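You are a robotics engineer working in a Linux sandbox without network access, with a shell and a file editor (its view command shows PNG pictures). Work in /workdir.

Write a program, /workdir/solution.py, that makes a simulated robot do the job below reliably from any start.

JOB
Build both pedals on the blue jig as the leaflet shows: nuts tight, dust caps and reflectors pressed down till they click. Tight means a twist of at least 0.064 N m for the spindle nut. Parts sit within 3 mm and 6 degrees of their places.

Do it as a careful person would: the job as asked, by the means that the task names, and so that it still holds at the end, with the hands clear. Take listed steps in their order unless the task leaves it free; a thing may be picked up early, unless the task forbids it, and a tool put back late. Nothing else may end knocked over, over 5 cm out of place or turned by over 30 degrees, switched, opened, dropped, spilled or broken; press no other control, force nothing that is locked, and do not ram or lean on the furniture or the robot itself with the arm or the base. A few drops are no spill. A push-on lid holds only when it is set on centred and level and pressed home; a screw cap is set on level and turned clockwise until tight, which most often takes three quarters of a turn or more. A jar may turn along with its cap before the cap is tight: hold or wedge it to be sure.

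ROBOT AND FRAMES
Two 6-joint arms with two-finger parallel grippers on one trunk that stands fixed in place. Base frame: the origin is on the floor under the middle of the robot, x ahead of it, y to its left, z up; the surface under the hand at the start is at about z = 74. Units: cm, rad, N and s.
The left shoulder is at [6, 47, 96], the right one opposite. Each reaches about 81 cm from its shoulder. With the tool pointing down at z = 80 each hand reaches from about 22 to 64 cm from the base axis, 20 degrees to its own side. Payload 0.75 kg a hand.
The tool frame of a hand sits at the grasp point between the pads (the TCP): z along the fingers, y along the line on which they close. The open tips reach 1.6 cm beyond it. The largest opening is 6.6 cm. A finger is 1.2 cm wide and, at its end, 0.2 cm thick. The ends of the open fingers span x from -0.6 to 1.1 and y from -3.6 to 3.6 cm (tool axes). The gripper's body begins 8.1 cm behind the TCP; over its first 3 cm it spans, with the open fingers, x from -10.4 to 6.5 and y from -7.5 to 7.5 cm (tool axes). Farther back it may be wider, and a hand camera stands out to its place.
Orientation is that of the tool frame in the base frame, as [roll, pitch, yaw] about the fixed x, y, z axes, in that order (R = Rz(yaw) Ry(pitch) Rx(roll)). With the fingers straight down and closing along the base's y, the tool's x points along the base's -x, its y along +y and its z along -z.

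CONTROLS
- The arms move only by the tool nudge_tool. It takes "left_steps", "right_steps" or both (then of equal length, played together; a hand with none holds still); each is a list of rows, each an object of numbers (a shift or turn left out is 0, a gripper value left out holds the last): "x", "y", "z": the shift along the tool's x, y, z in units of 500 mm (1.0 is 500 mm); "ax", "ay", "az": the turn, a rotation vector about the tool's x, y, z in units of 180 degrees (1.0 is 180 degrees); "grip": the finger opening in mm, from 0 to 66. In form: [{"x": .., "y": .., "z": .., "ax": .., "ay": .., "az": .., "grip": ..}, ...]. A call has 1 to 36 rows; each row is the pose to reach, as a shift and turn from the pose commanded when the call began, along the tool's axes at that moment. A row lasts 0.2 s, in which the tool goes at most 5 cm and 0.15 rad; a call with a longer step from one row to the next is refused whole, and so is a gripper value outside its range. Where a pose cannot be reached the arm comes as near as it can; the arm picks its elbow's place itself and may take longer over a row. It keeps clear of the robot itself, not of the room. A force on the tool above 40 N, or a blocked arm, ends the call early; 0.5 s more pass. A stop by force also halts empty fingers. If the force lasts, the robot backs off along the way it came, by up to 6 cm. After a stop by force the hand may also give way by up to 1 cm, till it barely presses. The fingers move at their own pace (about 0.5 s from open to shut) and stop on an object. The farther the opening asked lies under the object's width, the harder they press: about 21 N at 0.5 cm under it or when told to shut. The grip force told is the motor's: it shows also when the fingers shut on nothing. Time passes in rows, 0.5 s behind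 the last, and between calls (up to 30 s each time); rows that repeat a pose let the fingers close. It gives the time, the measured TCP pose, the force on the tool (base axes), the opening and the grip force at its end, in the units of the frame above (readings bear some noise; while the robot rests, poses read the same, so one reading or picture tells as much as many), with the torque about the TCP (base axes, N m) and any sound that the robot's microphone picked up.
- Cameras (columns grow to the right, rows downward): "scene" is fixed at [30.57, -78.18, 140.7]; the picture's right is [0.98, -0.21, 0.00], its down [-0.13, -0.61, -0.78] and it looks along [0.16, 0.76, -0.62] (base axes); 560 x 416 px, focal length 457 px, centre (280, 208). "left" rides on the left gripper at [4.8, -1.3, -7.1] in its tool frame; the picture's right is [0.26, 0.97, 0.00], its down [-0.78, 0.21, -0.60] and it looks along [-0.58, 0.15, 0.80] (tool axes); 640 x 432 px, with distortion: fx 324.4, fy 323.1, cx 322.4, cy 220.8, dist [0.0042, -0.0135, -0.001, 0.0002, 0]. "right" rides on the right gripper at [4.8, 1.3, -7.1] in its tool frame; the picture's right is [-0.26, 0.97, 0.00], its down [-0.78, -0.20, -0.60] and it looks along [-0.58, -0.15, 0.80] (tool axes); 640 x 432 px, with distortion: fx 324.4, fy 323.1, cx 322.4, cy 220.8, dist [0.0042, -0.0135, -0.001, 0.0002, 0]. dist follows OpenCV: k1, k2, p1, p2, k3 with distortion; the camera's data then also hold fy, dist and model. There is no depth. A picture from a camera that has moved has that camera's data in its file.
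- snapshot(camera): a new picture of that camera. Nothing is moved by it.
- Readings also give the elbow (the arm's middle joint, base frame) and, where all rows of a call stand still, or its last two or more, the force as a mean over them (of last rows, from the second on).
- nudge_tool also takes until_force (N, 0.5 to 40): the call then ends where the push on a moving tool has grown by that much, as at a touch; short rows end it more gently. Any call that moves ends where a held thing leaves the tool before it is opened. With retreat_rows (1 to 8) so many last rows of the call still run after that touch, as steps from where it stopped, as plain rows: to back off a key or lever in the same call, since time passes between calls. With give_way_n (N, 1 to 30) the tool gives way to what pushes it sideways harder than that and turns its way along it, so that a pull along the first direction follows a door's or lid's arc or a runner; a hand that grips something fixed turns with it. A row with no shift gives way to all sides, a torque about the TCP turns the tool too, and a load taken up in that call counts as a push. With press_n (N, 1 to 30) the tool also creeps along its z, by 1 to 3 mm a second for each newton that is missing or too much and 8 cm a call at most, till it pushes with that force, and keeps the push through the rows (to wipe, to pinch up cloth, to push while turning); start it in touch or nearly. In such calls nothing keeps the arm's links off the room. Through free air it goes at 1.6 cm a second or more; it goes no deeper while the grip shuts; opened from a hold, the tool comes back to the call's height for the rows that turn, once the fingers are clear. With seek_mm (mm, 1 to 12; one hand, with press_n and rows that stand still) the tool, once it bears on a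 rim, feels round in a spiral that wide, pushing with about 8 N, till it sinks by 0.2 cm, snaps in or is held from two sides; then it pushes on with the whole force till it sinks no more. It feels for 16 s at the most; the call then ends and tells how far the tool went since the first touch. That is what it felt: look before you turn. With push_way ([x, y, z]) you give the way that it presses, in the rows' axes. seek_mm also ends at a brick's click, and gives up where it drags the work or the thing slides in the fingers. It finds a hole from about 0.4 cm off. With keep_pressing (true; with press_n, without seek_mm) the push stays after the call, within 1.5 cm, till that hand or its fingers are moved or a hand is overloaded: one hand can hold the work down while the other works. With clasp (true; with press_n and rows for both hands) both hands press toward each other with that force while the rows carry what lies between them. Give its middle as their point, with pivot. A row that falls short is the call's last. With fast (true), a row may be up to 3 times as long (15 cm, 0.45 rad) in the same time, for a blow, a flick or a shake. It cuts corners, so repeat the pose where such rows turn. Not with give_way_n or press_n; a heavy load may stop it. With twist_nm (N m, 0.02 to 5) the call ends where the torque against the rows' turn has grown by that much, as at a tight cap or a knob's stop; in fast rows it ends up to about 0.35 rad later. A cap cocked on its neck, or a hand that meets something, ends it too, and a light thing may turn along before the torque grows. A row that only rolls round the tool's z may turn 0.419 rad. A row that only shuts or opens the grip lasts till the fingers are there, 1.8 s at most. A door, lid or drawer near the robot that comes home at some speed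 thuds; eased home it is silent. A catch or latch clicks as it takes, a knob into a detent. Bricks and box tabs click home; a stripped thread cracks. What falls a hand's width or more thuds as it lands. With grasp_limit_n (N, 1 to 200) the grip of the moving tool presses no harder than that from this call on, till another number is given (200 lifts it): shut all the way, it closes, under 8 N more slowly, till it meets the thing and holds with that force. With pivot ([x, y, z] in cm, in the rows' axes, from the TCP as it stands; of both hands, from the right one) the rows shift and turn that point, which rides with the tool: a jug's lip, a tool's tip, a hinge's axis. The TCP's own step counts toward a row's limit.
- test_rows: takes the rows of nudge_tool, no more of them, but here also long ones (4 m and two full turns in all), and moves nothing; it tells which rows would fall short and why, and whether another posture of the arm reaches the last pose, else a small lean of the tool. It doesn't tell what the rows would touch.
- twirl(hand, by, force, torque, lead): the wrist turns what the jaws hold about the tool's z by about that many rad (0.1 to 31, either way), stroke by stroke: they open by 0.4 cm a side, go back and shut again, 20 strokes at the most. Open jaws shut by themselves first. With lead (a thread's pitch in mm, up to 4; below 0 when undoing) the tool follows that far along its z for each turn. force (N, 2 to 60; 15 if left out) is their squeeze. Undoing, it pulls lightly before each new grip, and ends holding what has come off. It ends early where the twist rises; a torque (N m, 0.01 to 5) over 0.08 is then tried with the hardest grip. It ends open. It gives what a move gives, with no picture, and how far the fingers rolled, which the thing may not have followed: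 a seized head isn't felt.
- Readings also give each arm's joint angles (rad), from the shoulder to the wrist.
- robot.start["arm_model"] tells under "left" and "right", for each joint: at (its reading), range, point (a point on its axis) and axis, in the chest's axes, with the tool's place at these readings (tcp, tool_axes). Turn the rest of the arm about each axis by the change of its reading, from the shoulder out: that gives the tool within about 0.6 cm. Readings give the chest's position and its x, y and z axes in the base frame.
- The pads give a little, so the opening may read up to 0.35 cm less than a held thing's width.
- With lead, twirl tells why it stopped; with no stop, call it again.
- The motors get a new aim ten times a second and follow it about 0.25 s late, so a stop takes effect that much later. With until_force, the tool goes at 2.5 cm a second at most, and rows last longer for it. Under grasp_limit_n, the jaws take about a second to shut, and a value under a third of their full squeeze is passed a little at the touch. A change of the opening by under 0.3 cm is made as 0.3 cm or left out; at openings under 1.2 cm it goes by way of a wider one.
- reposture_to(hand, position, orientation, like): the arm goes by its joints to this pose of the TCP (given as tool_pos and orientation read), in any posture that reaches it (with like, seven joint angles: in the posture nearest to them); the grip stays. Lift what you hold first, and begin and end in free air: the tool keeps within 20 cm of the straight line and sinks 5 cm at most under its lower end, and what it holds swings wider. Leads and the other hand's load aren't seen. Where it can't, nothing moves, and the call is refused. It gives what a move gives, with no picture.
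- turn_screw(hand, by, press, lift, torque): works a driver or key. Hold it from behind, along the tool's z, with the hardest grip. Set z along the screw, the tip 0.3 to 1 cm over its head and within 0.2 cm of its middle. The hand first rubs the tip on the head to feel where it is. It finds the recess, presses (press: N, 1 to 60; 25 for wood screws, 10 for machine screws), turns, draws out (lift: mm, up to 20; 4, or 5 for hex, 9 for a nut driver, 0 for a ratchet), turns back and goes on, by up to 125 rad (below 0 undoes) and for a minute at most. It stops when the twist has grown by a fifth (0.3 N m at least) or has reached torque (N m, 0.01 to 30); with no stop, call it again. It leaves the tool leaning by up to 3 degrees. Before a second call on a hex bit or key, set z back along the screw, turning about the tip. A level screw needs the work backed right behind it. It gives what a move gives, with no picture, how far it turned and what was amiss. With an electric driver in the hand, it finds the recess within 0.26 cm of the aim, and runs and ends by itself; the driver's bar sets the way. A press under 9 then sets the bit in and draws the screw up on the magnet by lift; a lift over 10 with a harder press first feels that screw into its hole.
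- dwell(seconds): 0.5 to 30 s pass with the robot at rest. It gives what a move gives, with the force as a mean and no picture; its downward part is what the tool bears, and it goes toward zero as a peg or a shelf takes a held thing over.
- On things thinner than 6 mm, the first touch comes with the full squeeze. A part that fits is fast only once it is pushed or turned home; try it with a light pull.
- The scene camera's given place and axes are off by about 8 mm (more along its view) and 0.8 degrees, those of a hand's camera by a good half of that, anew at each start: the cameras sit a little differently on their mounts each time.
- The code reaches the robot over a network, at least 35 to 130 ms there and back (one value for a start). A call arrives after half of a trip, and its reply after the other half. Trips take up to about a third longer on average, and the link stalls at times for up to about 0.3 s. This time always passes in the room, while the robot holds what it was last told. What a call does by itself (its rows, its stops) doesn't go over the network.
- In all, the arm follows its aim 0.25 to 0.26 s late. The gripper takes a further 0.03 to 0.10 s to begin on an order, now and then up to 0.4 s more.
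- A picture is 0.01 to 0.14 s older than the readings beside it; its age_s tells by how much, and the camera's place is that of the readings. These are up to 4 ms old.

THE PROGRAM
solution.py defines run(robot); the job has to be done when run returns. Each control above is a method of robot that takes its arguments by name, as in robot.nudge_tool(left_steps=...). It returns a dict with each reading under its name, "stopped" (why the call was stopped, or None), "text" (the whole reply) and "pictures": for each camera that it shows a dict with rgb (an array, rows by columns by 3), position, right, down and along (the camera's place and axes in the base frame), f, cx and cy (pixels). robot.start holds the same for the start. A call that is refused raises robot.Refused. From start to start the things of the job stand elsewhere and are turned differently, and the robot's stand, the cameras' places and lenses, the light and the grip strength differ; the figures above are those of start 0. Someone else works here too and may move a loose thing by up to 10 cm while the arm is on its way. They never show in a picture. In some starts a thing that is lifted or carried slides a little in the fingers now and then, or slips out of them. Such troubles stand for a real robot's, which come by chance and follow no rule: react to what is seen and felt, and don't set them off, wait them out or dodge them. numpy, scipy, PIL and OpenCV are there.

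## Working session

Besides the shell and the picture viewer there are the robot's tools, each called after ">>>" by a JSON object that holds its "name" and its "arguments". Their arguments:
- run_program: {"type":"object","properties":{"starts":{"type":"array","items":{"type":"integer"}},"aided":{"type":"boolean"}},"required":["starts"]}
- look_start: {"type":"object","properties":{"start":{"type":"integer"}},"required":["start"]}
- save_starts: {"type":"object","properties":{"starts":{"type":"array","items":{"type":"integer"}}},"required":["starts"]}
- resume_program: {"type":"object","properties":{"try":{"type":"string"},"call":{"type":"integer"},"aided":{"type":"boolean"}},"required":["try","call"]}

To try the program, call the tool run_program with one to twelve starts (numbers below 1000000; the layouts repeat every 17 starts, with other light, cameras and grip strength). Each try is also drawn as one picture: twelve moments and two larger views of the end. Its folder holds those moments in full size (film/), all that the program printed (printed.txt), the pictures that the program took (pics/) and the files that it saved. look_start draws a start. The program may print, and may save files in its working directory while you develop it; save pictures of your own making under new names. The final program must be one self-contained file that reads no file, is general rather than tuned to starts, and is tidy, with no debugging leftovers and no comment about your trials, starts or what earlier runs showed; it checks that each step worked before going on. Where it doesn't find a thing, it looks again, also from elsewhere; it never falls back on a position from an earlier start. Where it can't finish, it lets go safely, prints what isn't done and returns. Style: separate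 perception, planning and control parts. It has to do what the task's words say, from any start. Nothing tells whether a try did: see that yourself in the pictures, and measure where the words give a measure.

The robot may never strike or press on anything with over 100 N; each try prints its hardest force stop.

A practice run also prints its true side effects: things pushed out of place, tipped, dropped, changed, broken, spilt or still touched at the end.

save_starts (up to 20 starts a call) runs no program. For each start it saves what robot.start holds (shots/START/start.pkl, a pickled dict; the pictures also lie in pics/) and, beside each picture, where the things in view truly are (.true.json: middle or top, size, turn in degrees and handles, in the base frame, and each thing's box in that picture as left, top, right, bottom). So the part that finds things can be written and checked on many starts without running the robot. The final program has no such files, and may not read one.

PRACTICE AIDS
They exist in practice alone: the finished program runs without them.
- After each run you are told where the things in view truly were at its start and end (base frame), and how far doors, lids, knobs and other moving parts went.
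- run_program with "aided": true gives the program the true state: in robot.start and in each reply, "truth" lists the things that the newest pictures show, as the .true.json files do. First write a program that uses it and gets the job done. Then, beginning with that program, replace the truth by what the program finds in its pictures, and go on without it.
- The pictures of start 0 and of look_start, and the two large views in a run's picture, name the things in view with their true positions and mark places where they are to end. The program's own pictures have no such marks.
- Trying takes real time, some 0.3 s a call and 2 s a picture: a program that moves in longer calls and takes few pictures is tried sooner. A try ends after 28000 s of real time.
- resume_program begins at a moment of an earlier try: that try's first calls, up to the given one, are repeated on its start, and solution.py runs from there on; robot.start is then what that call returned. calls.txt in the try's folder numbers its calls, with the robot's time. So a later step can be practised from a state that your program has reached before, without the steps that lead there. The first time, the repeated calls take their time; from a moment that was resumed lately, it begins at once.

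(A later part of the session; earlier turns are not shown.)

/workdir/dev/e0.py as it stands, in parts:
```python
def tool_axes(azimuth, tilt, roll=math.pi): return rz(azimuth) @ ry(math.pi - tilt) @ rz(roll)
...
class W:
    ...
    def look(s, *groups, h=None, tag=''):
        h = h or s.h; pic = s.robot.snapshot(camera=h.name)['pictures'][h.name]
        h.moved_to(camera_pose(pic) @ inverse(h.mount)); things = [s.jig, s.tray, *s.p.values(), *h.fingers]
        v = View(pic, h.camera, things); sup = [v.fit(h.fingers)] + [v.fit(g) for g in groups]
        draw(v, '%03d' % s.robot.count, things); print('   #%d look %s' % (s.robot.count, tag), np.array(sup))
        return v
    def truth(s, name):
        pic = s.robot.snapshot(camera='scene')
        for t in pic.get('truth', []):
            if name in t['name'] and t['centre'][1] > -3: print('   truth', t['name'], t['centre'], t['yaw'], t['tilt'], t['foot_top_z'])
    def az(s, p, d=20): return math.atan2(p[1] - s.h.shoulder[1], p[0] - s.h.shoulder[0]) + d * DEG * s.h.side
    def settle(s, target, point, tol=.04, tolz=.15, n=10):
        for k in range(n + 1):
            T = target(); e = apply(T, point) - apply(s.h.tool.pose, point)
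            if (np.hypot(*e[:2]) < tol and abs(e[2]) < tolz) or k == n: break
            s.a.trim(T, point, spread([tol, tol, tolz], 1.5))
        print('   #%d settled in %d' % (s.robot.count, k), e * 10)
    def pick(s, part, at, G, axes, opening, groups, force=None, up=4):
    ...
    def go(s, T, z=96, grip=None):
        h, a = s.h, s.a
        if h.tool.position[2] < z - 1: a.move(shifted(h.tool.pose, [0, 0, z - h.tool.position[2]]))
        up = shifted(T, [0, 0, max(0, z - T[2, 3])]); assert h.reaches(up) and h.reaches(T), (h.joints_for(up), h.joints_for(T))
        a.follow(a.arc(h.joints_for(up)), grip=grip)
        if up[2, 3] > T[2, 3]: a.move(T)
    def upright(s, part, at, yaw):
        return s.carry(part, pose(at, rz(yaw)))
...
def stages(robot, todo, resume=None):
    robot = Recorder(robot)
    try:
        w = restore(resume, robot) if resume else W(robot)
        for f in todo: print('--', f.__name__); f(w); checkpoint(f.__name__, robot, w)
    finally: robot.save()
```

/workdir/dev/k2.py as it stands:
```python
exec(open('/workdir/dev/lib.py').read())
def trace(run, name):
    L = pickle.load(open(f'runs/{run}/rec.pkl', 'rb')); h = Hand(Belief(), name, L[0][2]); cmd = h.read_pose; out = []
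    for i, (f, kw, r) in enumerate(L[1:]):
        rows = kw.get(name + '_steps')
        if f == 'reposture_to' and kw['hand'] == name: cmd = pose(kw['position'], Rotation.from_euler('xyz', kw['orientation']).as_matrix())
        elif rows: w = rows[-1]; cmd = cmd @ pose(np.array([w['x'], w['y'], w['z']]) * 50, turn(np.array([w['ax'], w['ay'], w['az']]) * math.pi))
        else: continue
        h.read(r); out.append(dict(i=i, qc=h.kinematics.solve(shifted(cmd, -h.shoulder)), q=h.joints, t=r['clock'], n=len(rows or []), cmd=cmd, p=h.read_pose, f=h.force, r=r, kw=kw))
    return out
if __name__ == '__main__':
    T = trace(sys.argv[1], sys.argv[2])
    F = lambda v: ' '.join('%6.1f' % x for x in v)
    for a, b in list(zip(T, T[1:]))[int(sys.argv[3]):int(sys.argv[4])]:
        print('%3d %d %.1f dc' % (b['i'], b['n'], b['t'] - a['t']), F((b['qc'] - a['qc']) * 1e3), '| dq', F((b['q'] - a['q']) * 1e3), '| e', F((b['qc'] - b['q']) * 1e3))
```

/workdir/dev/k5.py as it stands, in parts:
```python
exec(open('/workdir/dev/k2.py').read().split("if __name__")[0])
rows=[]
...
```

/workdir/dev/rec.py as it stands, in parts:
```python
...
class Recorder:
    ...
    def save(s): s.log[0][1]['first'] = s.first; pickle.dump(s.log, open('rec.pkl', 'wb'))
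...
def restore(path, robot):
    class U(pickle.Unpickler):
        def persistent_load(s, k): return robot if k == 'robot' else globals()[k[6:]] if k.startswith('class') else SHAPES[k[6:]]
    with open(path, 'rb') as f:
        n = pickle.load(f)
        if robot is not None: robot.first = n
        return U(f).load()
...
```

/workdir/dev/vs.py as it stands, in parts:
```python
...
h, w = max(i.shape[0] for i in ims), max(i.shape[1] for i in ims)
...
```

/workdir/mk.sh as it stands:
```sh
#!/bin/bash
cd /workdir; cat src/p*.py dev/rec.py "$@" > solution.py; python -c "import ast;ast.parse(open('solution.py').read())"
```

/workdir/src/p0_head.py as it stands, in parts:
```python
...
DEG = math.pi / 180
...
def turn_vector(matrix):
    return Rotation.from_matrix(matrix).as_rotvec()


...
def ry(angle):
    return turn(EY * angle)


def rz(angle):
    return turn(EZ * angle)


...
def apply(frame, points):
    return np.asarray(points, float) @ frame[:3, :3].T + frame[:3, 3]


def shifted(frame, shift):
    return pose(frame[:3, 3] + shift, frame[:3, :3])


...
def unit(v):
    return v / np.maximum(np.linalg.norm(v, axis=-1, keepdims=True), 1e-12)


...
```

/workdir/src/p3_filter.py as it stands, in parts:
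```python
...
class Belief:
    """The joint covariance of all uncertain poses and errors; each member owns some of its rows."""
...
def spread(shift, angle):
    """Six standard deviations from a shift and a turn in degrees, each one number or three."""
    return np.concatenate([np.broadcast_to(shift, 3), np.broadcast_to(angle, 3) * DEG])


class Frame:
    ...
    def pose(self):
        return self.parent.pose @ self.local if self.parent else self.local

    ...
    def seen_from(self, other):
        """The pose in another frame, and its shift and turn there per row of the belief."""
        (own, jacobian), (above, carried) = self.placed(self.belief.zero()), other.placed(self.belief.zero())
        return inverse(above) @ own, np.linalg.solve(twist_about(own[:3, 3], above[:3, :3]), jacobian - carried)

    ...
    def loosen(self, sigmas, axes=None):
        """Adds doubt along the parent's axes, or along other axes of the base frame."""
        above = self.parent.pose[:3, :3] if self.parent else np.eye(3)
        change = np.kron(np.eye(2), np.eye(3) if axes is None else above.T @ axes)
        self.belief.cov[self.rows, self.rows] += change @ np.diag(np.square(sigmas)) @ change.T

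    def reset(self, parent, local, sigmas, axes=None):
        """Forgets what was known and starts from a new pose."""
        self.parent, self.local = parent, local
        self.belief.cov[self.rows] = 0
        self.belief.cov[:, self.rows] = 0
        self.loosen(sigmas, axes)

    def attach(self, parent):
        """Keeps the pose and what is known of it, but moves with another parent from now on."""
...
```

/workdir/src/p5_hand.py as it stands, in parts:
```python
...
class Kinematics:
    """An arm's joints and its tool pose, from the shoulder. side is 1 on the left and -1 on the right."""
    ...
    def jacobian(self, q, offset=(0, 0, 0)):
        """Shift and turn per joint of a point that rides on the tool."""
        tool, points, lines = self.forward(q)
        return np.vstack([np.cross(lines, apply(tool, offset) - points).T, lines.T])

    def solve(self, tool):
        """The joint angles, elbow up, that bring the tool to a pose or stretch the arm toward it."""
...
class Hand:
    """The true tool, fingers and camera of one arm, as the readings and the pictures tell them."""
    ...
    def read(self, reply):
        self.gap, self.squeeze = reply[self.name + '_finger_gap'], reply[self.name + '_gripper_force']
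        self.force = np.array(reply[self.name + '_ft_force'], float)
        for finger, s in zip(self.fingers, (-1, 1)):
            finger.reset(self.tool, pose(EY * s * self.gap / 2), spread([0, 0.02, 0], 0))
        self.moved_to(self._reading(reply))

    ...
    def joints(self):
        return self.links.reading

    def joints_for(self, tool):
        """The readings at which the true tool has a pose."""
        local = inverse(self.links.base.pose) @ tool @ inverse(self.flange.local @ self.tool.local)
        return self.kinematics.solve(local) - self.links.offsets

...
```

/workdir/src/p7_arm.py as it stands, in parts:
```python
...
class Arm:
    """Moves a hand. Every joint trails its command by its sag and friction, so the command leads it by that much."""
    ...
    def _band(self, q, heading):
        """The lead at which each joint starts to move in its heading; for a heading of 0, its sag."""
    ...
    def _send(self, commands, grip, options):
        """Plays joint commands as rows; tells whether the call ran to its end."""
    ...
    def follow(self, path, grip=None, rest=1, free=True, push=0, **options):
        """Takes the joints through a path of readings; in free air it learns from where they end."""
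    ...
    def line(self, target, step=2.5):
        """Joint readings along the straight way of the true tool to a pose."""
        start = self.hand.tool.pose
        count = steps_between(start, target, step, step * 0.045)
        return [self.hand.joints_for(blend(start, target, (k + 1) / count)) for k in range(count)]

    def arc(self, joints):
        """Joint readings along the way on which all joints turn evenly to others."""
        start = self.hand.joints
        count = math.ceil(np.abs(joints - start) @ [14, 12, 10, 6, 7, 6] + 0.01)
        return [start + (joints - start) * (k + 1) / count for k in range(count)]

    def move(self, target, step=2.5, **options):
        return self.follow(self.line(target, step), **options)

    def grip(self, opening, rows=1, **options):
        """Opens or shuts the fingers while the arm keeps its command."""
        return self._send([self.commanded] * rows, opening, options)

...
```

```bash
cd /workdir
cat > dev/e2.py <<'E'
def ring_on(w, name, short, mid, seat, force):
    h, a, part, sp = w.h, w.a, w.p[name], w.p['spindle']; G = np.array([.35, 0, 1.1])
    w.pick(part, np.array([0, 0, mid]), G, tool_axes(w.az(part.position, 40), 33 * DEG, 0), 3.4, [[w.tray] + [w.p[n] for n in ('seal', 'inner bearing', 'outer bearing', 'nut') if w.p[n].parent is w.tray]], force, up=2)
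    a.move(shifted(h.tool.pose, [0, 0, 2.5]), step=.6); w.look([part]); w.truth(short); print(part.pose[:3, 2:].T)
    R = tool_axes(w.az(sp.position, 0), 33 * DEG, 0); c = lambda: apply(part.local, [0, 0, 0])
    tgt = lambda z: pose(apply(sp.pose, [0, 0, z]) - R @ c(), R)
    w.go(tgt(14.5), z=92); w.look([w.jig, sp], [part]); a.move(tgt(13.1), step=.5); w.look([w.jig, sp], [part])
    w.settle(lambda: tgt(13), c(), .08); w.truth(short); print(part.pose[:3, 2:].T)
    for z in (12.2, 10, 7, 5, 4, seat + .8, seat + .4):
        a.move(tgt(z), step=.5, free=False); print(z, part.seen_from(sp)[0][:3, 3], h.force)
    w.look([w.jig], [part]); w.truth(short)
    a.grip(3.4); w.truth(short); part.reset(sp, pose([0, 0, seat]), spread([.03, .03, .3], 2)); w.look([w.jig], [part]); print(part.local[:3, 2:].T)
    a.move(shifted(h.tool.pose, -4 * unit(R[:, 2] * [1, 1, 0]) + [0, 0, 2])); w.look([w.jig, sp], [part])
def seal(w): ring_on(w, 'seal', 'seal', .15, 2.35, 8)
def inner(w): ring_on(w, 'inner bearing', 'inner', .25, 2.65, 15)
def run(robot): stages(robot, [seal, inner], '/workdir/runs/013_start7/ck_spindle_in.pkl')
E
./mk.sh dev/e0.py dev/e2.py
```

```text
(no output)
```

>>> {"name": "resume_program", "arguments": {"try": "013_start7", "call": 71, "aided": true}}

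```text
start 7: the program ran to its end; ended at 179 s after 87 calls; force stops 0; side effects: none; picture: runs/015_start7/film.png
truly, at the start (base frame, cm): pedal spindle middle [63.8, 16.9, 81.7], turned -97.0 degrees; dust seal middle [48.7, 18.7, 76.4], turned -97.0 degrees; inner bearing middle [49.4, 24.5, 76.5], turned -97.0 degrees; pedal body middle [50.5, 46.3, 78.4], turned -74.0 degrees; outer bearing middle [50.1, 30.3, 76.5], turned -97.0 degrees; spindle washer middle [50.8, 36.0, 76.4], turned -97.0 degrees; pedal spindle middle [65.9, -14.3, 81.7], turned -91.0 degrees; dust seal middle [50.7, -14.1, 76.4], turned -91.0 degrees; inner bearing middle [50.6, -19.9, 76.5], turned -91.0 degrees; pedal body middle [55.3, -40.2, 78.4], turned 56.0 degrees; outer bearing middle [50.5, -25.7, 76.5], turned -91.0 degrees; spindle washer middle [50.5, -31.5, 76.4], turned -91.0 degrees; spindle nut middle [55.9, 17.9, 76.6], turned -97.0 degrees; dust cap middle [40.9, 16.4, 75.0], turned -35.0 degrees; pedal reflector middle [57.3, 29.6, 78.5], turned -97.0 degrees; pedal reflector middle [58.0, 35.4, 78.5], turned -97.0 degrees
truly, at the end (base frame, cm): pedal spindle middle [54.0, 7.7, 81.5], turned -90.0 degrees; dust seal middle [54.1, 7.8, 77.6], turned -158.0 degrees; inner bearing middle [54.0, 7.7, 78.0], turned -148.0 degrees; pedal body middle [50.5, 46.3, 78.4], turned -74.0 degrees; outer bearing middle [50.1, 30.3, 76.5], turned -97.0 degrees; spindle washer middle [50.8, 36.0, 76.4], turned -97.0 degrees; pedal spindle middle [65.9, -14.3, 81.7], turned -91.0 degrees; dust seal middle [50.7, -14.1, 76.4], turned -91.0 degrees; inner bearing middle [50.6, -19.9, 76.5], turned -91.0 degrees; pedal body middle [55.3, -40.2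, 78.4], turned 56.0 degrees; outer bearing middle [50.5, -25.7, 76.5], turned -91.0 degrees; spindle washer middle [50.5, -31.5, 76.4], turned -91.0 degrees; spindle nut middle [55.9, 17.9, 76.6], turned -97.0 degrees; dust cap middle [40.9, 16.4, 75.0], turned -35.0 degrees; pedal reflector middle [57.3, 29.6, 78.5], turned -97.0 degrees; pedal reflector middle [58.0, 35.4, 78.5], turned -97.0 degrees
-- seal
   #75 look  [0.87 0.8 ]
   #77 look  [0.86 0.79]
   #81 settled in 2 [-0.14  0.61 -0.67]
   #82 look  [0.85 0.88]
   #85 settled in 3 [ 0.24 -0.4  -0.08]
   gap 2.07 9.8
   #87 look  [0.91 0.89]
   in hand [0.23 0.01 1.07] [0.02 0.01 0.05 0.02 0.01 0.03]
   #89 look  [0.92 0.83]
   truth dust seal [48.7, 18.7, 79.1] -102.0 1 [78.9, 79.2]
[[ 0.02  0.01  1.  ]
 [48.79 18.68 78.84]]
   #94 look  [0.94 0.93 0.8 ]
   #96 look  [0.95 0.91 0.79]
   #99 settled in 3 [-0.66  0.26 -0.68]
   truth dust seal [54.0, 7.8, 88.4] -147.0 1 [88.2, 88.6]
[[ 0.02 -0.    1.  ]
 [54.14  7.65 88.16]]
12.2 [ 0.17 -0.13 12.54] [ 1.  -1.4  1.4]
10 [ 0.01 -0.06 10.37] [ 1.3 -0.3  1.7]
7 [ 0.07 -0.16  7.45] [ 1.  -1.   2.7]
5 [ 0.07 -0.13  5.34] [ 0.7 -0.8  2. ]
4 [ 0.04 -0.14  4.41] [ 0.8 -0.3  1.9]
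3.1500000000000004 [ 0.08 -0.11  3.44] [-4.4  4.3  2.9]
2.75 [ 0.08 -0.11  3.1 ] [-2.8  1.8  3.5]
   #108 look  [0.91 0.57 0.42]
   truth dust seal [54.0, 7.7, 78.4] -147.0 3 [78.2, 78.7]
   truth dust seal [54.0, 7.7, 77.6] -159.0 0 [77.5, 77.8]
   #112 look  [0.87 0.63 0.88]
[[ 0.01 -0.01  1.  ]
 [-0.   -0.01  2.37]]
   #114 look  [0.91 0.75 0.75]
== checkpoint seal call 114
-- inner
   #118 look  [0.9  0.78]
   #120 look  [0.92 0.75]
   #125 settled in 3 [-0.36 -0.69  0.1 ]
   #126 look  [0.9  0.78]
   #127 settled in 1 [-0.32  0.07 -0.06]
   gap 1.95 12.9
   #129 look  [0.92 0.64]
   in hand [0.4  0.02 1.08] [0.02 0.01 0.04 0.02 0.01 0.03]
   #131 look  [0.9 0.7]
   truth inner bearing [49.4, 24.2, 79.4] -97.0 1 [79.1, 79.7]
[[-0.    0.01  1.  ]
 [49.46 24.1  79.13]]
   #136 look  [0.93 0.9  0.13]
   #138 look  [0.93 0.89 0.15]
   #143 settled in 5 [-0.47  0.35  0.14]
   truth inner bearing [54.1, 7.8, 88.3] -148.0 1 [88.0, 88.6]
[[ 0.02 -0.01  1.  ]
 [54.13  7.64 88.07]]
12.2 [ 0.06 -0.03 12.33] [ 4.9 -3.7 -1.2]
10 [ 0.12 -0.03 10.04] [ 1.2 -1.2  0.8]
7 [0.06 0.09 6.93] [-0.1  0.7  1.7]
5 [-0.08 -0.17  5.18] [1.1 0.5 1.5]
4 [-0.06 -0.04  3.98] [0.8 0.1 1.3]
3.45 [ 0.02 -0.04  3.59] [0.8 0.3 1. ]
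3.05 [ 0.01 -0.02  3.22] [-2.7  2.5  5.4]
   #152 look  [0.88 0.56 0.2 ]
   truth inner bearing [54.1, 7.7, 78.5] -148.0 1 [78.2, 78.7]
   truth inner bearing [54.0, 7.7, 78.0] -148.0 0 [77.8, 78.3]
   #156 look  [0.89 0.62 0.82]
[[ 0.   -0.    1.  ]
 [-0.02 -0.03  2.68]]
   #158 look  [0.91 0.75 0.84]
== checkpoint inner call 158
```

```bash
cd /workdir; python dev/vs.py 015 3 1.5 96:170,60,260,220 138 152 129 156 158
```

```text
(no output)
```

View /workdir/tmp/a.png

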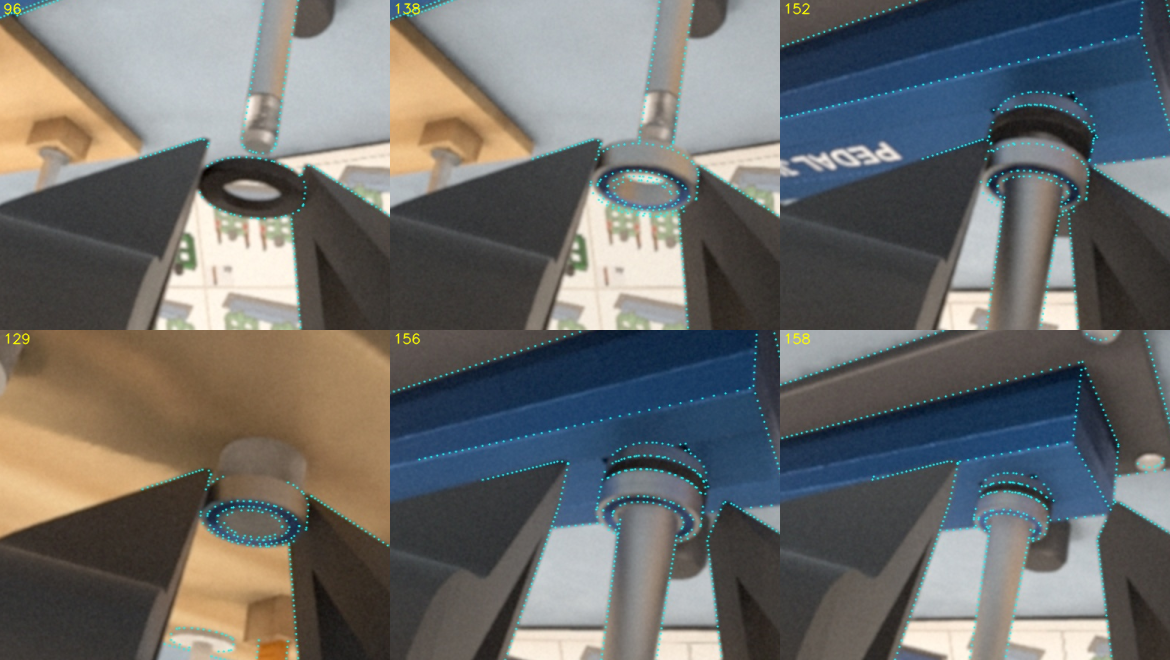

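```bash
cd /workdir; cat > dev/e2.py <<'E'
def body(w):
    h, a, part, sp = w.h, w.a, w.p['body'], w.p['spindle']; G = np.array([.3, 0, .6])
    R = tool_axes(-74 * DEG, 22 * DEG, 0)
    w.go(pose(part.position + [0, 4, 22], R), z=98, grip=4.5); w.look([part])
    R = tool_axes(math.atan2(part.pose[1, 0], part.pose[0, 0]), 22 * DEG, 0)
    w.pick(part, np.array([0, 0, 8.0]), G, R, 4.5, [[part]], 200, up=2)
    a.move(shifted(h.tool.pose, [0, 0, 4]), step=.8); w.look([part]); w.truth('body'); print(part.pose[:3, 2:].T)
    tgt = lambda z: w.upright(part, apply(sp.pose, [0, 0, z]), -90 * DEG)
    w.go(tgt(14.5), z=99); w.look([w.jig, sp], [part]); a.move(tgt(13.1), step=.5); w.look([w.jig, sp], [part])
    w.settle(lambda: tgt(13), apply(part.local, [0, 0, 0]), .08); w.truth('body'); print(part.pose[:3, 2:].T)
def body_on(w):
    h, a, part, sp = w.h, w.a, w.p['body'], w.p['spindle']
    tgt = lambda z: w.upright(part, apply(sp.pose, [0, 0, z]), -90 * DEG)
    for z in (12.2, 11.4, 10.5, 9, 7, 5, 4, 3.4, 2.9, 2.5, 2.1):
        a.move(tgt(z), step=.4, free=False); e = part.seen_from(sp)[0][:3, 3]; print(z, e, h.force)
        if e[2] > z + .6: break
    w.look([w.jig], [part]); w.truth('body')
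    if e[2] < 4:
        a.move(tgt(e[2] + .05)); part.attach(sp); a.grip(4.5); w.truth('body'); part.loosen(spread([.1, .1, .3], 2)); w.look([w.jig], [part]); print(part.local[:3, 2:].T)
        a.move(shifted(h.tool.pose, [0, 0, 5])); w.look([w.jig, sp], [part])
        c = apply(sp.pose, [0, 0, 15]); w.go(pose(c, tool_axes(w.az(c), 33 * DEG))); w.look([w.jig, sp], [part]); print(part.local[:3, 2:].T)
def run(robot): stages(robot, [body, body_on], '/workdir/runs/015_start7/ck_inner.pkl')
E
./mk.sh dev/e0.py dev/e2.py
```

```text
(no output)
```

>>> {"name": "resume_program", "arguments": {"try": "015_start7", "call": 158, "aided": true}}

```text
start 7: the program crashed; ended at 208 s after 23 calls; force stops 0; side effects: pd body is still touched; picture: runs/016_start7/film.png
truly, at the start (base frame, cm): pedal spindle middle [63.8, 16.9, 81.7], turned -97.0 degrees; dust seal middle [48.7, 18.7, 76.4], turned -97.0 degrees; inner bearing middle [49.4, 24.5, 76.5], turned -97.0 degrees; pedal body middle [50.5, 46.3, 78.4], turned -74.0 degrees; outer bearing middle [50.1, 30.3, 76.5], turned -97.0 degrees; spindle washer middle [50.8, 36.0, 76.4], turned -97.0 degrees; pedal spindle middle [65.9, -14.3, 81.7], turned -91.0 degrees; dust seal middle [50.7, -14.1, 76.4], turned -91.0 degrees; inner bearing middle [50.6, -19.9, 76.5], turned -91.0 degrees; pedal body middle [55.3, -40.2, 78.4], turned 56.0 degrees; outer bearing middle [50.5, -25.7, 76.5], turned -91.0 degrees; spindle washer middle [50.5, -31.5, 76.4], turned -91.0 degrees; spindle nut middle [55.9, 17.9, 76.6], turned -97.0 degrees; dust cap middle [40.9, 16.4, 75.0], turned -35.0 degrees; pedal reflector middle [57.3, 29.6, 78.5], turned -97.0 degrees; pedal reflector middle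 [58.0, 35.4, 78.5], turned -97.0 degrees
truly, at the end (base frame, cm): pedal spindle middle [54.0, 7.8, 81.5], turned -91.0 degrees; inner bearing middle [54.0, 7.8, 78.0], turned -149.0 degrees; pedal body middle [50.1, 45.7, 94.5], turned -73.0 degrees; outer bearing middle [50.1, 30.3, 76.5], turned -97.0 degrees; spindle washer middle [50.8, 36.0, 76.4], turned -97.0 degrees; pedal spindle middle [65.9, -14.3, 81.7], turned -91.0 degrees; dust seal middle [50.7, -14.1, 76.4], turned -91.0 degrees; inner bearing middle [50.6, -19.9, 76.5], turned -91.0 degrees; pedal body middle [55.3, -40.2, 78.4], turned 56.0 degrees; outer bearing middle [50.5, -25.7, 76.5], turned -91.0 degrees; spindle washer middle [50.5, -31.5, 76.4], turned -91.0 degrees; spindle nut middle [55.9, 17.9, 76.6], turned -97.0 degrees; dust cap middle [40.9, 16.4, 75.0], turned -35.0 degrees; pedal reflector middle [57.3, 29.6, 78.5], turned -97.0 degrees; pedal reflector middle [58.0, 35.4, 78.5], turned -97.0 degrees; spindle nut middle [57.9, -14.2, 76.6], turned -91.0 degrees
-- body
   #162 look  [0.89 0.75]
   #165 look  [0.92 0.74]
   #167 look  [0.93 0.7 ]
   #174 settled in 5 [ 0.06 -0.56 -0.27]
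   #175 look  [0.94 0.63]
   #175 settled in 0 [-0.66  0.39 -0.22]
   gap 2.03 33.4
   #177 look  [0.85 0.63]
   in hand [0.38 0.   0.57] [0.03 0.02 0.02 0.   0.   0.  ]
   #179 look  [0.88 0.63]
   truth pedal body [50.5, 45.9, 82.3] -73.0 1 [77.8, 86.8]
[[-0.    0.03  1.  ]
 [50.45 45.74 77.92]]
Traceback (most recent call last):
  File "solution.py", line 988, in run
    def run(robot): stages(robot, [body, body_on], '/workdir/runs/015_start7/ck_inner.pkl')
                    ~~~~~~^^^^^^^^^^^^^^^^^^^^^^^^^^^^^^^^^^^^^^^^^^^^^^^^^^^^^^^^^^^^^^^^^
  File "solution.py", line 965, in stages
    for f in todo: print('--', f.__name__); f(w); checkpoint(f.__name__, robot, w)
                                            ~^^^
  File "solution.py", line 975, in body
    w.go(tgt(14.5), z=99); w.look([w.jig, sp], [part]); a.move(tgt(13.1), step=.5); w.look([w.jig, sp], [part])
    ~~~~^^^^^^^^^^^^^^^^^
  File "solution.py", line 953, in go
    up = shifted(T, [0, 0, max(0, z - T[2, 3])]); assert h.reaches(up) and h.reaches(T), (h.joints_for(up), h.joints_for(T))
                                                         ^^^^^^^^^^^^^^^^^^^^^^^^^^^^^^
AssertionError: (array([ 0.58,  1.02,  0.2 ,  0.33,  1.73, -0.96]), array([ 0.58,  1.03,  0.2 ,  0.33,  1.71, -0.96]))
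```

```bash
cd /workdir; sed -i 's/22 \* DEG, 0/36 * DEG, 0/g' dev/e2.py; ./mk.sh dev/e0.py dev/e2.py
```

```text
(no output)
```

>>> {"name": "resume_program", "arguments": {"try": "015_start7", "call": 158, "aided": true}}

```text
start 7: the program ran to its end; ended at 230 s after 42 calls; force stops 0; side effects: pd body is still touched; picture: runs/017_start7/film.png
truly, at the start (base frame, cm): pedal spindle middle [63.8, 16.9, 81.7], turned -97.0 degrees; dust seal middle [48.7, 18.7, 76.4], turned -97.0 degrees; inner bearing middle [49.4, 24.5, 76.5], turned -97.0 degrees; pedal body middle [50.5, 46.3, 78.4], turned -74.0 degrees; outer bearing middle [50.1, 30.3, 76.5], turned -97.0 degrees; spindle washer middle [50.8, 36.0, 76.4], turned -97.0 degrees; pedal spindle middle [65.9, -14.3, 81.7], turned -91.0 degrees; dust seal middle [50.7, -14.1, 76.4], turned -91.0 degrees; inner bearing middle [50.6, -19.9, 76.5], turned -91.0 degrees; pedal body middle [55.3, -40.2, 78.4], turned 56.0 degrees; outer bearing middle [50.5, -25.7, 76.5], turned -91.0 degrees; spindle washer middle [50.5, -31.5, 76.4], turned -91.0 degrees; spindle nut middle [55.9, 17.9, 76.6], turned -97.0 degrees; dust cap middle [40.9, 16.4, 75.0], turned -35.0 degrees; pedal reflector middle [57.3, 29.6, 78.5], turned -97.0 degrees; pedal reflector middle [58.0, 35.4, 78.5], turned -97.0 degrees
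truly, at the end (base frame, cm): pedal spindle middle [54.0, 7.8, 81.5], turned -91.0 degrees; inner bearing middle [54.0, 7.8, 78.1], turned -149.0 degrees; pedal body middle [54.4, 7.6, 91.8], turned -90.0 degrees; outer bearing middle [50.1, 30.3, 76.5], turned -97.0 degrees; spindle washer middle [50.8, 36.0, 76.4], turned -97.0 degrees; pedal spindle middle [65.9, -14.3, 81.7], turned -91.0 degrees; dust seal middle [50.7, -14.1, 76.4], turned -91.0 degrees; inner bearing middle [50.6, -19.9, 76.5], turned -91.0 degrees; pedal body middle [55.3, -40.2, 78.4], turned 56.0 degrees; outer bearing middle [50.5, -25.7, 76.5], turned -91.0 degrees; spindle washer middle [50.5, -31.5, 76.4], turned -91.0 degrees; dust cap middle [40.9, 16.4, 75.0], turned -35.0 degrees; pedal reflector middle [57.3, 29.6, 78.5], turned -97.0 degrees; spindle nut middle [57.9, -14.2, 76.6], turned -91.0 degrees; dust cap middle [61.4, 5.1, 75.0], turned -65.0 degrees; pedal reflector middle [57.7, -26.0, 78.5], turned -91.0 degrees
-- body
   #163 look  [0.85 0.83]
   #166 look  [0.91 0.78]
   #168 look  [0.92 0.72]
   #172 settled in 2 [0.63 0.18 0.61]
   #173 look  [0.91 0.72]
   #174 settled in 1 [ 0.49 -0.19  0.5 ]
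   gap 2.03 33.3
   #176 look  [0.88 0.6 ]
   in hand [0.29 0.   0.63] [0.02 0.02 0.02 0.   0.   0.  ]
   #178 look  [0.89 0.62]
   truth pedal body [50.2, 46.0, 82.2] -73.0 1 [77.7, 86.6]
[[ 0.    0.01  1.  ]
 [50.23 45.84 77.73]]
   #183 look  [0.88 0.74 0.57]
   #185 look  [0.87 0.8  0.56]
   #195 settled in 10 [-2.9   1.12 -2.65]
   truth pedal body [54.4, 7.5, 92.8] -91.0 1 [88.3, 97.3]
[[ 0.01 -0.    1.  ]
 [54.36  7.59 88.36]]
== checkpoint body call 196
-- body_on
12.2 [ 0.21 -0.06 12.34] [ 8.9 -5.4  0.3]
11.4 [ 0.31 -0.08 12.16] [ 8.6 -4.2  2.6]
   #199 look  [0.88 0.83 0.54]
   truth pedal body [54.4, 7.6, 91.8] -90.0 1 [87.3, 96.2]
== checkpoint body_on call 200
```

```bash
cd /workdir; python - <<'E'
s=open('dev/k2.py').read()
s=s.replace("h = Hand(Belief(), name, L[0][2]); cmd = h.read_pose; out = []","""st = dict(pickle.load(open('/workdir/shots/7/start.pkl', 'rb'))); h = Hand(Belief(), name, st); out = []
    cmd = h.read_pose if 'cmd0' not in L[0][1] else L[0][1]['cmd0'][name]; first = L[0][1].get('first', 0)
    if not first: h.read(L[0][2]); cmd = h.read_pose
    if first and 'cmd0' not in L[0][1]: cmd = CMD""").replace("dict(i=i,","dict(i=i + 1 + first,")
open('dev/k2.py','w').write(s)
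s=open('dev/e0.py').read()
s=s.replace("        for f in todo:","        robot.log[0][1]['cmd0'] = dict(left=w.a.command, right=w.a2.command)\n        for f in todo:")
open('dev/e0.py','w').write(s)
E
cat > /tmp/t.py <<'E'
exec(open('/workdir/dev/k2.py').read().split("if __name__")[0]); exec(open('/workdir/dev/rec.py').read()); exec(open('/workdir/dev/e0.py').read())
CMD = restore('/workdir/runs/015_start7/ck_inner.pkl', None).a.command
T = trace('017_start7','left'); F = lambda v: ' '.join('%4.0f' % x for x in v)
for a, b in zip(T, T[1:]):
    if b['i']>181: print(b['i'], 'dc', F((b['qc'] - a['qc']) * 1e3), '|dq', F((b['q']-a['q'])*1e3), '|e', F((b['qc']-b['q'])*1e3), '|dp', ' '.join('%4.1f'%v for v in (b['p'][:3,3]-a['p'][:3,3])*10))
print(b['q'])
E
python /tmp/t.py; python dev/vs.py 017 2 0.8 185 199
```

```text
182 dc   -5   -1   42    6  -28  -19 |dq   -2   -3   42    2  -30  -21 |e   -2    4  -13   -3    3    5 |dp  0.6  1.3 -11.6
184 dc   -0   -2   50    9  -42  -30 |dq    0   -2   31    4  -37  -17 |e   -2    3    6    3   -2   -8 |dp  2.1 -0.8 -8.0
186 dc    0    5    0    2    6   -2 |dq    0    5    4    1    3   -7 |e   -2    4    2    4    0   -3 |dp -1.3  0.4 -4.7
187 dc   -0    0   -0    4   -2   -1 |dq    0    4   -5   -1    5    1 |e   -3   -0    7    9   -6   -6 |dp -0.1  0.0 -0.7
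188 dc   -1    0   -0    6   -2   -2 |dq   -0    5   -1   11    2   -0 |e   -3   -5    8    4  -11   -8 |dp -1.0 -1.4 -1.5
189 dc   -0    0  -22   -5    2    1 |dq   -3    7  -27    0   11   -1 |e   -1  -12   13   -1  -20   -6 |dp  2.6 -0.1  4.9
190 dc   -0   10    0   -2    4    3 |dq   -1    5   -2   -0   -4    2 |e    0   -6   14   -2  -13   -5 |dp  1.3  0.1 -2.1
191 dc   -0    0  -21    0    8    2 |dq   -0    4  -24    0   10    5 |e    0  -10   17   -2  -15   -8 |dp  1.4 -1.0  5.5
192 dc   -0   12    0   -2   13    3 |dq   -0    2    1   -0    4   -2 |e    1   -0   16   -4   -6   -2 |dp -0.7  0.5 -2.0
193 dc   -0    4    0   -1   10    4 |dq    1    2    3   -6    9    5 |e    0    2   13    1   -5   -4 |dp -1.8  1.4 -3.4
194 dc    0    1    0    3    0    1 |dq    0    5    3    0    2    1 |e    0   -3   10    3   -7   -5 |dp -0.8  0.2 -4.3
195 dc   -0    0  -25    2    3    2 |dq   -1   11  -40    1   15    3 |e    1  -14   24    4  -18   -6 |dp  2.8 -1.6  6.7
197 dc    6  -63   99   -2  -68  -27 |dq    4  -37  100    0  -73  -26 |e    2  -40   24    1  -12   -8 |dp -2.0  0.4 -9.2
198 dc   -0    2   23    5  -20  -15 |dq    0   -9   24    2  -21  -13 |e    2  -29   23    4  -12  -10 |dp  0.2  0.1 -1.8
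[ 0.51  0.8   0.8   0.6   1.26 -1.22]
```

View /workdir/tmp/a.png

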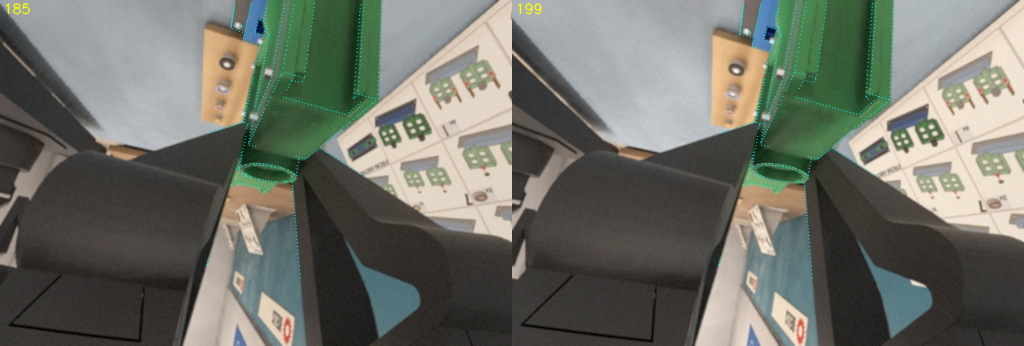

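```bash
cd /workdir; cat > dev/x9.py <<'E'
def run(robot):
    robot = Recorder(robot); rng = np.random.default_rng(1); out = {}
    try:
        h = Hand(Belief(), 'left', robot.start); a = Arm(robot, h); G = np.array([0, 0, 1.1])
        tol = spread([.04, .04, .15], 1.5)
        def jstep(T, active):
            now, q = h.tool.pose, h.joints
            err = np.concatenate([apply(T, G) - apply(now, G), turn_vector(T[:3, :3] @ now[:3, :3].T)])
            J = a.kinematics.jacobian(q, G) / tol[:, None] * active
            return np.linalg.solve(J.T @ J + np.eye(6) / .03 ** 2, J.T @ (err / tol))
        for ip, (p, d, t, roll) in enumerate((([54, 7, 88], 20, 33, math.pi), ([55, -2, 92], 12, 42, math.pi), ([54, 7, 80], 0, 33, 0))):
            p = np.array(p, float); az = math.atan2(p[1] - h.shoulder[1], p[0] - 6) + d * DEG
            T0 = pose(p, rz(az) @ ry(math.pi - t * DEG) @ rz(roll))
            a.follow(a.arc(h.joints_for(shifted(T0, [0, 0, 5]))))
            for rep in range(5):
                for pol in range(1, 6):
                    T = shifted(T0, rng.normal(size=3) * .3)
                    a.follow(a.line(shifted(T, np.r_[rng.normal(size=2), 3])), rest=0); a.move(T, step=.8)
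                    errs = []
                    def rec(): errs.append((apply(h.tool.pose, G) - apply(T, G)) @ rz(az - d * DEG) * 10)
                    rec()
                    if pol >= 2:
                        c = a.commanded; c[1] = h.joints[1] + a._band(h.joints, np.zeros(6))[1]; a._send([c], None, {})
                    rec()
                    for k in range(7):
                        c = a.commanded
                        if pol == 1: a._send([a.kinematics.solve(shifted(a.command, .7 * (apply(T, G) - apply(h.tool.pose, G)) - h.shoulder))], None, {})
                        if pol == 2: a._send([c + .7 * jstep(T, np.array([1, 0, 1, 1, 1, 1]))], None, {})
                        if pol == 3: a._send([c + .7 * jstep(T, np.array([1, 0, 0, 0, 1, 0]))], None, {})
                        if pol == 4:
                            c = c + .8 * jstep(T, np.array([1, 0, 1, 1, 1, 1])); a._send([c + np.array([4, 0, 6, 10, 12, 0]) / 1000 * s for s in (1, -.8, .6, -.4, .2, 0)], None, {})
                        if pol == 5: a._send([c + .4 * jstep(T, np.array([1, 0, 1, 1, 1, 1]))], None, {})
                        rec()
                    out.setdefault((ip, pol), []).append(errs)
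        pickle.dump(out, open('out.pkl', 'wb'))
        for k, v in sorted(out.items()):
            v = np.array(v); print(k, 'lat', np.sqrt(np.mean(np.sum(v[..., :2] ** 2, -1), 0)).round(1), 'z', np.sqrt(np.mean(v[..., 2] ** 2, 0)).round(1), 'best', np.sort(np.hypot(v[..., 0], v[..., 1]).min(1)).round(1))
    finally: robot.save()
E
./mk.sh dev/x9.py
```

```text
(no output)
```

>>> {"name": "run_program", "arguments": {"starts": [7]}}

```text
start 7: the program ran to its end; ended at 794 s after 739 calls; force stops 0; side effects: none; picture: runs/018_start7/film.png
truly, at the start (base frame, cm): pedal spindle middle [63.8, 16.9, 81.7], turned -97.0 degrees; dust seal middle [48.7, 18.7, 76.4], turned -97.0 degrees; inner bearing middle [49.4, 24.5, 76.5], turned -97.0 degrees; pedal body middle [50.5, 46.3, 78.4], turned -74.0 degrees; outer bearing middle [50.1, 30.3, 76.5], turned -97.0 degrees; spindle washer middle [50.8, 36.0, 76.4], turned -97.0 degrees; pedal spindle middle [65.9, -14.3, 81.7], turned -91.0 degrees; dust seal middle [50.7, -14.1, 76.4], turned -91.0 degrees; inner bearing middle [50.6, -19.9, 76.5], turned -91.0 degrees; pedal body middle [55.3, -40.2, 78.4], turned 56.0 degrees; outer bearing middle [50.5, -25.7, 76.5], turned -91.0 degrees; spindle washer middle [50.5, -31.5, 76.4], turned -91.0 degrees; spindle nut middle [55.9, 17.9, 76.6], turned -97.0 degrees; dust cap middle [40.9, 16.4, 75.0], turned -35.0 degrees; pedal reflector middle [57.3, 29.6, 78.5], turned -97.0 degrees; pedal reflector middle [58.0, 35.4, 78.5], turned -97.0 degrees
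truly, at the end (base frame, cm): pedal spindle middle [63.8, 16.9, 81.7], turned -97.0 degrees; dust seal middle [48.7, 18.7, 76.4], turned -97.0 degrees; inner bearing middle [49.4, 24.5, 76.5], turned -97.0 degrees; pedal body middle [50.5, 46.3, 78.4], turned -74.0 degrees; outer bearing middle [50.1, 30.3, 76.5], turned -97.0 degrees; spindle washer middle [50.8, 36.0, 76.4], turned -97.0 degrees; pedal spindle middle [65.9, -14.3, 81.7], turned -91.0 degrees; dust seal middle [50.7, -14.1, 76.4], turned -91.0 degrees; inner bearing middle [50.6, -19.9, 76.5], turned -91.0 degrees; pedal body middle [55.3, -40.2, 78.4], turned 56.0 degrees; outer bearing middle [50.5, -25.7, 76.5], turned -91.0 degrees; spindle washer middle [50.5, -31.5, 76.4], turned -91.0 degrees; spindle nut middle [55.9, 17.9, 76.6], turned -97.0 degrees; dust cap middle [40.9, 16.4, 75.0], turned -35.0 degrees; pedal reflector middle [57.3, 29.6, 78.5], turned -97.0 degrees; pedal reflector middle [58.0, 35.4, 78.5], turned -97.0 degrees
(0, 1) lat [2.3 2.3 2.7 1.7 1.3 1.7 1.7 1.9 1.6] z [4.3 4.3 4.  2.4 3.3 3.  2.6 2.9 2.2] best [0.2 0.4 0.7 0.7 1. ]
(0, 2) lat [1.3 1.3 2.  1.6 2.1 1.5 1.3 1.6 1.9] z [2.6 2.9 2.1 2.3 2.2 1.2 1.4 1.6 1.6] best [0.4 0.4 0.6 0.7 1.4]
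(0, 3) lat [3.2 3.  1.5 1.1 0.9 0.7 1.1 1.5 1.4] z [4.2 3.7 2.9 2.3 2.2 2.6 2.6 1.9 1.9] best [0.3 0.4 0.7 0.7 0.9]
(0, 4) lat [1.4 1.6 1.8 1.7 1.5 1.1 1.1 1.4 1. ] z [2.  2.6 2.2 1.4 1.3 0.5 1.3 1.6 1.2] best [0.4 0.5 0.6 0.7 1. ]
(0, 5) lat [1.5 1.5 1.7 2.  1.7 1.4 1.  1.1 1.1] z [1.9 2.2 2.3 2.4 1.6 1.5 0.9 1.  1. ] best [0.4 0.5 0.6 0.9 1. ]
(1, 1) lat [1.8 1.8 1.  0.9 1.4 1.8 1.1 0.9 1.2] z [0.8 0.8 1.7 4.5 5.  3.7 2.5 3.4 3.5] best [0.3 0.5 0.7 0.8 0.9]
(1, 2) lat [1.5 1.6 1.9 1.  0.9 0.8 0.9 1.5 0.9] z [1.6 3.1 3.5 2.1 1.8 1.7 1.8 2.6 1.9] best [0.2 0.2 0.6 0.8 0.8]
(1, 3) lat [2.  1.9 0.9 0.9 0.8 0.7 0.8 0.8 1. ] z [1.9 3.4 3.5 3.7 3.4 3.5 3.6 3.6 3.5] best [0.2 0.3 0.4 0.5 0.8]
(1, 4) lat [1.  1.5 1.8 1.  0.7 1.  1.2 1.2 0.7] z [1.5 3.9 3.6 1.5 2.2 1.3 2.5 0.8 2.1] best [0.2 0.3 0.4 0.5 0.7]
(1, 5) lat [1.3 2.1 1.8 1.2 1.2 1.1 0.8 1.  0.9] z [2.8 3.2 2.9 1.4 1.6 1.6 1.5 1.3 1.7] best [0.1 0.3 0.4 0.4 0.5]
(2, 1) lat [1.7 1.7 2.  2.1 1.1 1.2 2.  2.4 1.8] z [0.7 0.7 0.9 1.1 2.5 2.9 3.7 3.7 2.8] best [0.2 0.4 0.6 0.7 1. ]
(2, 2) lat [1.  2.2 2.1 1.3 1.2 0.9 0.9 0.8 0.9] z [0.8 1.6 1.5 0.9 0.9 0.8 0.9 1.1 1.3] best [0.3 0.3 0.3 0.5 0.7]
(2, 3) lat [1.8 2.1 2.1 1.5 1.1 1.1 0.7 0.9 1. ] z [0.8 2.2 2.4 2.4 2.2 2.4 2.  1.9 1.9] best [0.4 0.4 0.6 0.7 0.9]
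(2, 4) lat [1.4 1.6 2.1 1.8 1.6 1.2 1.2 1.4 1.6] z [1.9 1.9 2.6 2.3 1.4 0.7 0.8 1.  1.4] best [0.1 0.2 0.2 0.2 0.7]
(2, 5) lat [1.2 1.5 1.5 1.8 1.8 2.  1.9 1.3 1. ] z [1.3 1.7 1.8 2.  2.2 2.4 2.3 1.5 1. ] best [0.1 0.2 0.5 0.8 0.9]
```

```bash
cd /workdir; cat > /tmp/t.py <<'E'
exec(open('/workdir/dev/k2.py').read().split("if __name__")[0])
T = trace('018_start7','left')[3:]
q=np.array([t['q'] for t in T]); qc=np.array([t['qc'] for t in T]); e=(qc-q)*1e3
ja=np.array([np.delete(t['r']['left_joint angles'],2) for t in T])
ks=np.arange(60,6000,.5)
for j in range(6):
    out=[]
    for nm,x,w in (('q',q[:,j],1),('ja',ja[:,j],1),('e|qc',qc[:,j],(e[:,j]-e[:,j].mean())/e[:,j].std())):
        P=np.abs((w*np.exp(1j*ks[:,None]*x)).mean(1)); i=np.argmax(P*(ks>200)); out.append('%s per %.2f amp %.2f'%(nm,2e3*np.pi/ks[i],P[i]))
    print(j,'e pct',np.percentile(e[:,j],[2,10,30,50,70,90,98]).round(0),out)
# regress dq on previous e and dc for small steps
dc=np.diff(qc,axis=0)*1e3; dq=np.diff(q,axis=0)*1e3; k=(np.abs(dc).max(1)<12)&np.array([t['n']==1 for t in T[1:]])
print(k.sum())
for j in range(6):
    A=np.c_[dc[k],e[:-1][k],np.ones(k.sum())]; c=np.linalg.lstsq(A,dq[k,j],rcond=None)[0]; print(j,c.round(2),'rms %.1f -> %.1f'%(dq[k,j].std(),(dq[k,j]-A@c).std()))
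A=np.c_[dc[k],e[:-1][k],np.ones(k.sum())]; R=dq[k]-A@np.linalg.lstsq(A,dq[k],rcond=None)[0]; print(np.corrcoef(R.T).round(2))
# torque readings against e
kin=Kinematics(1); tau=np.array([kin.jacobian(t['q']).T@np.r_[np.array(t['r']['left_ft_force'])/100,t['r']['left_torque']] for t in T])
for j in range(6): print(j,'corr tau,e %.2f slope %.1f'%(np.corrcoef(tau[:,j],e[:,j])[0,1],np.polyfit(e[:,j]/1e3,tau[:,j],1)[0]), 'sd tau %.2f'%tau[:,j].std())
E
python /tmp/t.py
```

```text
0 e pct [-5. -3. -2. -0.  1.  3.  6.] ['q per 23.71 amp 0.44', 'ja per 1.75 amp 0.50', 'e|qc per 23.31 amp 0.20']
1 e pct [-31. -22. -12. -10.  -9.   2.  10.] ['q per 10.13 amp 0.18', 'ja per 1.74 amp 0.58', 'e|qc per 4.96 amp 0.12']
2 e pct [-17.  -9.  -1.   3.   7.  13.  19.] ['q per 23.23 amp 0.13', 'ja per 1.75 amp 0.50', 'e|qc per 2.07 amp 0.15']
3 e pct [-20. -14.  -9.  -6.  -4.   1.   4.] ['q per 28.89 amp 0.19', 'ja per 1.75 amp 0.54', 'e|qc per 27.14 amp 0.15']
4 e pct [-17. -12.  -7.  -4.  -2.   3.   7.] ['q per 1.35 amp 0.11', 'ja per 2.34 amp 0.54', 'e|qc per 2.60 amp 0.13']
5 e pct [-8. -3.  2.  5.  8. 13. 19.] ['q per 27.93 amp 0.16', 'ja per 1.75 amp 0.55', 'e|qc per 8.59 amp 0.11']
401
0 [ 0.33 -0.05 -0.   -0.   -0.01  0.02  0.17 -0.01 -0.    0.    0.    0.01 -0.16] rms 0.9 -> 0.7
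1 [ 0.02  0.07 -0.   -0.04  0.01  0.   -0.    0.07  0.   -0.    0.01 -0.    0.69] rms 0.8 -> 0.7
2 [-0.28 -0.01  0.29  0.18 -0.02  0.26  0.03 -0.02  0.24  0.01  0.08 -0.02 -0.19] rms 3.6 -> 2.8
3 [ 0.14  0.09 -0.02  0.76  0.02  0.4  -0.13  0.01 -0.02  0.13 -0.04 -0.13  1.48] rms 4.1 -> 3.7
4 [ 0.6  -0.1   0.05 -0.11  0.67 -0.24 -0.    0.   -0.01  0.06  0.31  0.05  1.45] rms 5.0 -> 3.7
5 [-0.37 -0.04  0.04  0.45 -0.05  0.55  0.15 -0.01  0.06  0.14  0.11  0.43 -0.98] rms 4.6 -> 4.0
[[ 1.    0.11  0.01 -0.4   0.05  0.38]
 [ 0.11  1.   -0.49  0.09  0.33 -0.09]
 [ 0.01 -0.49  1.   -0.21 -0.62  0.18]
 [-0.4   0.09 -0.21  1.    0.24 -0.92]
 [ 0.05  0.33 -0.62  0.24  1.   -0.21]
 [ 0.38 -0.09  0.18 -0.92 -0.21  1.  ]]
0 corr tau,e -0.21 slope -28.9 sd tau 0.36
1 corr tau,e -0.36 slope -27.8 sd tau 0.66
2 corr tau,e -0.49 slope -54.7 sd tau 0.99
3 corr tau,e 0.08 slope 0.9 sd tau 0.07
4 corr tau,e -0.18 slope -19.0 sd tau 0.63
5 corr tau,e -0.03 slope -0.1 sd tau 0.03
```

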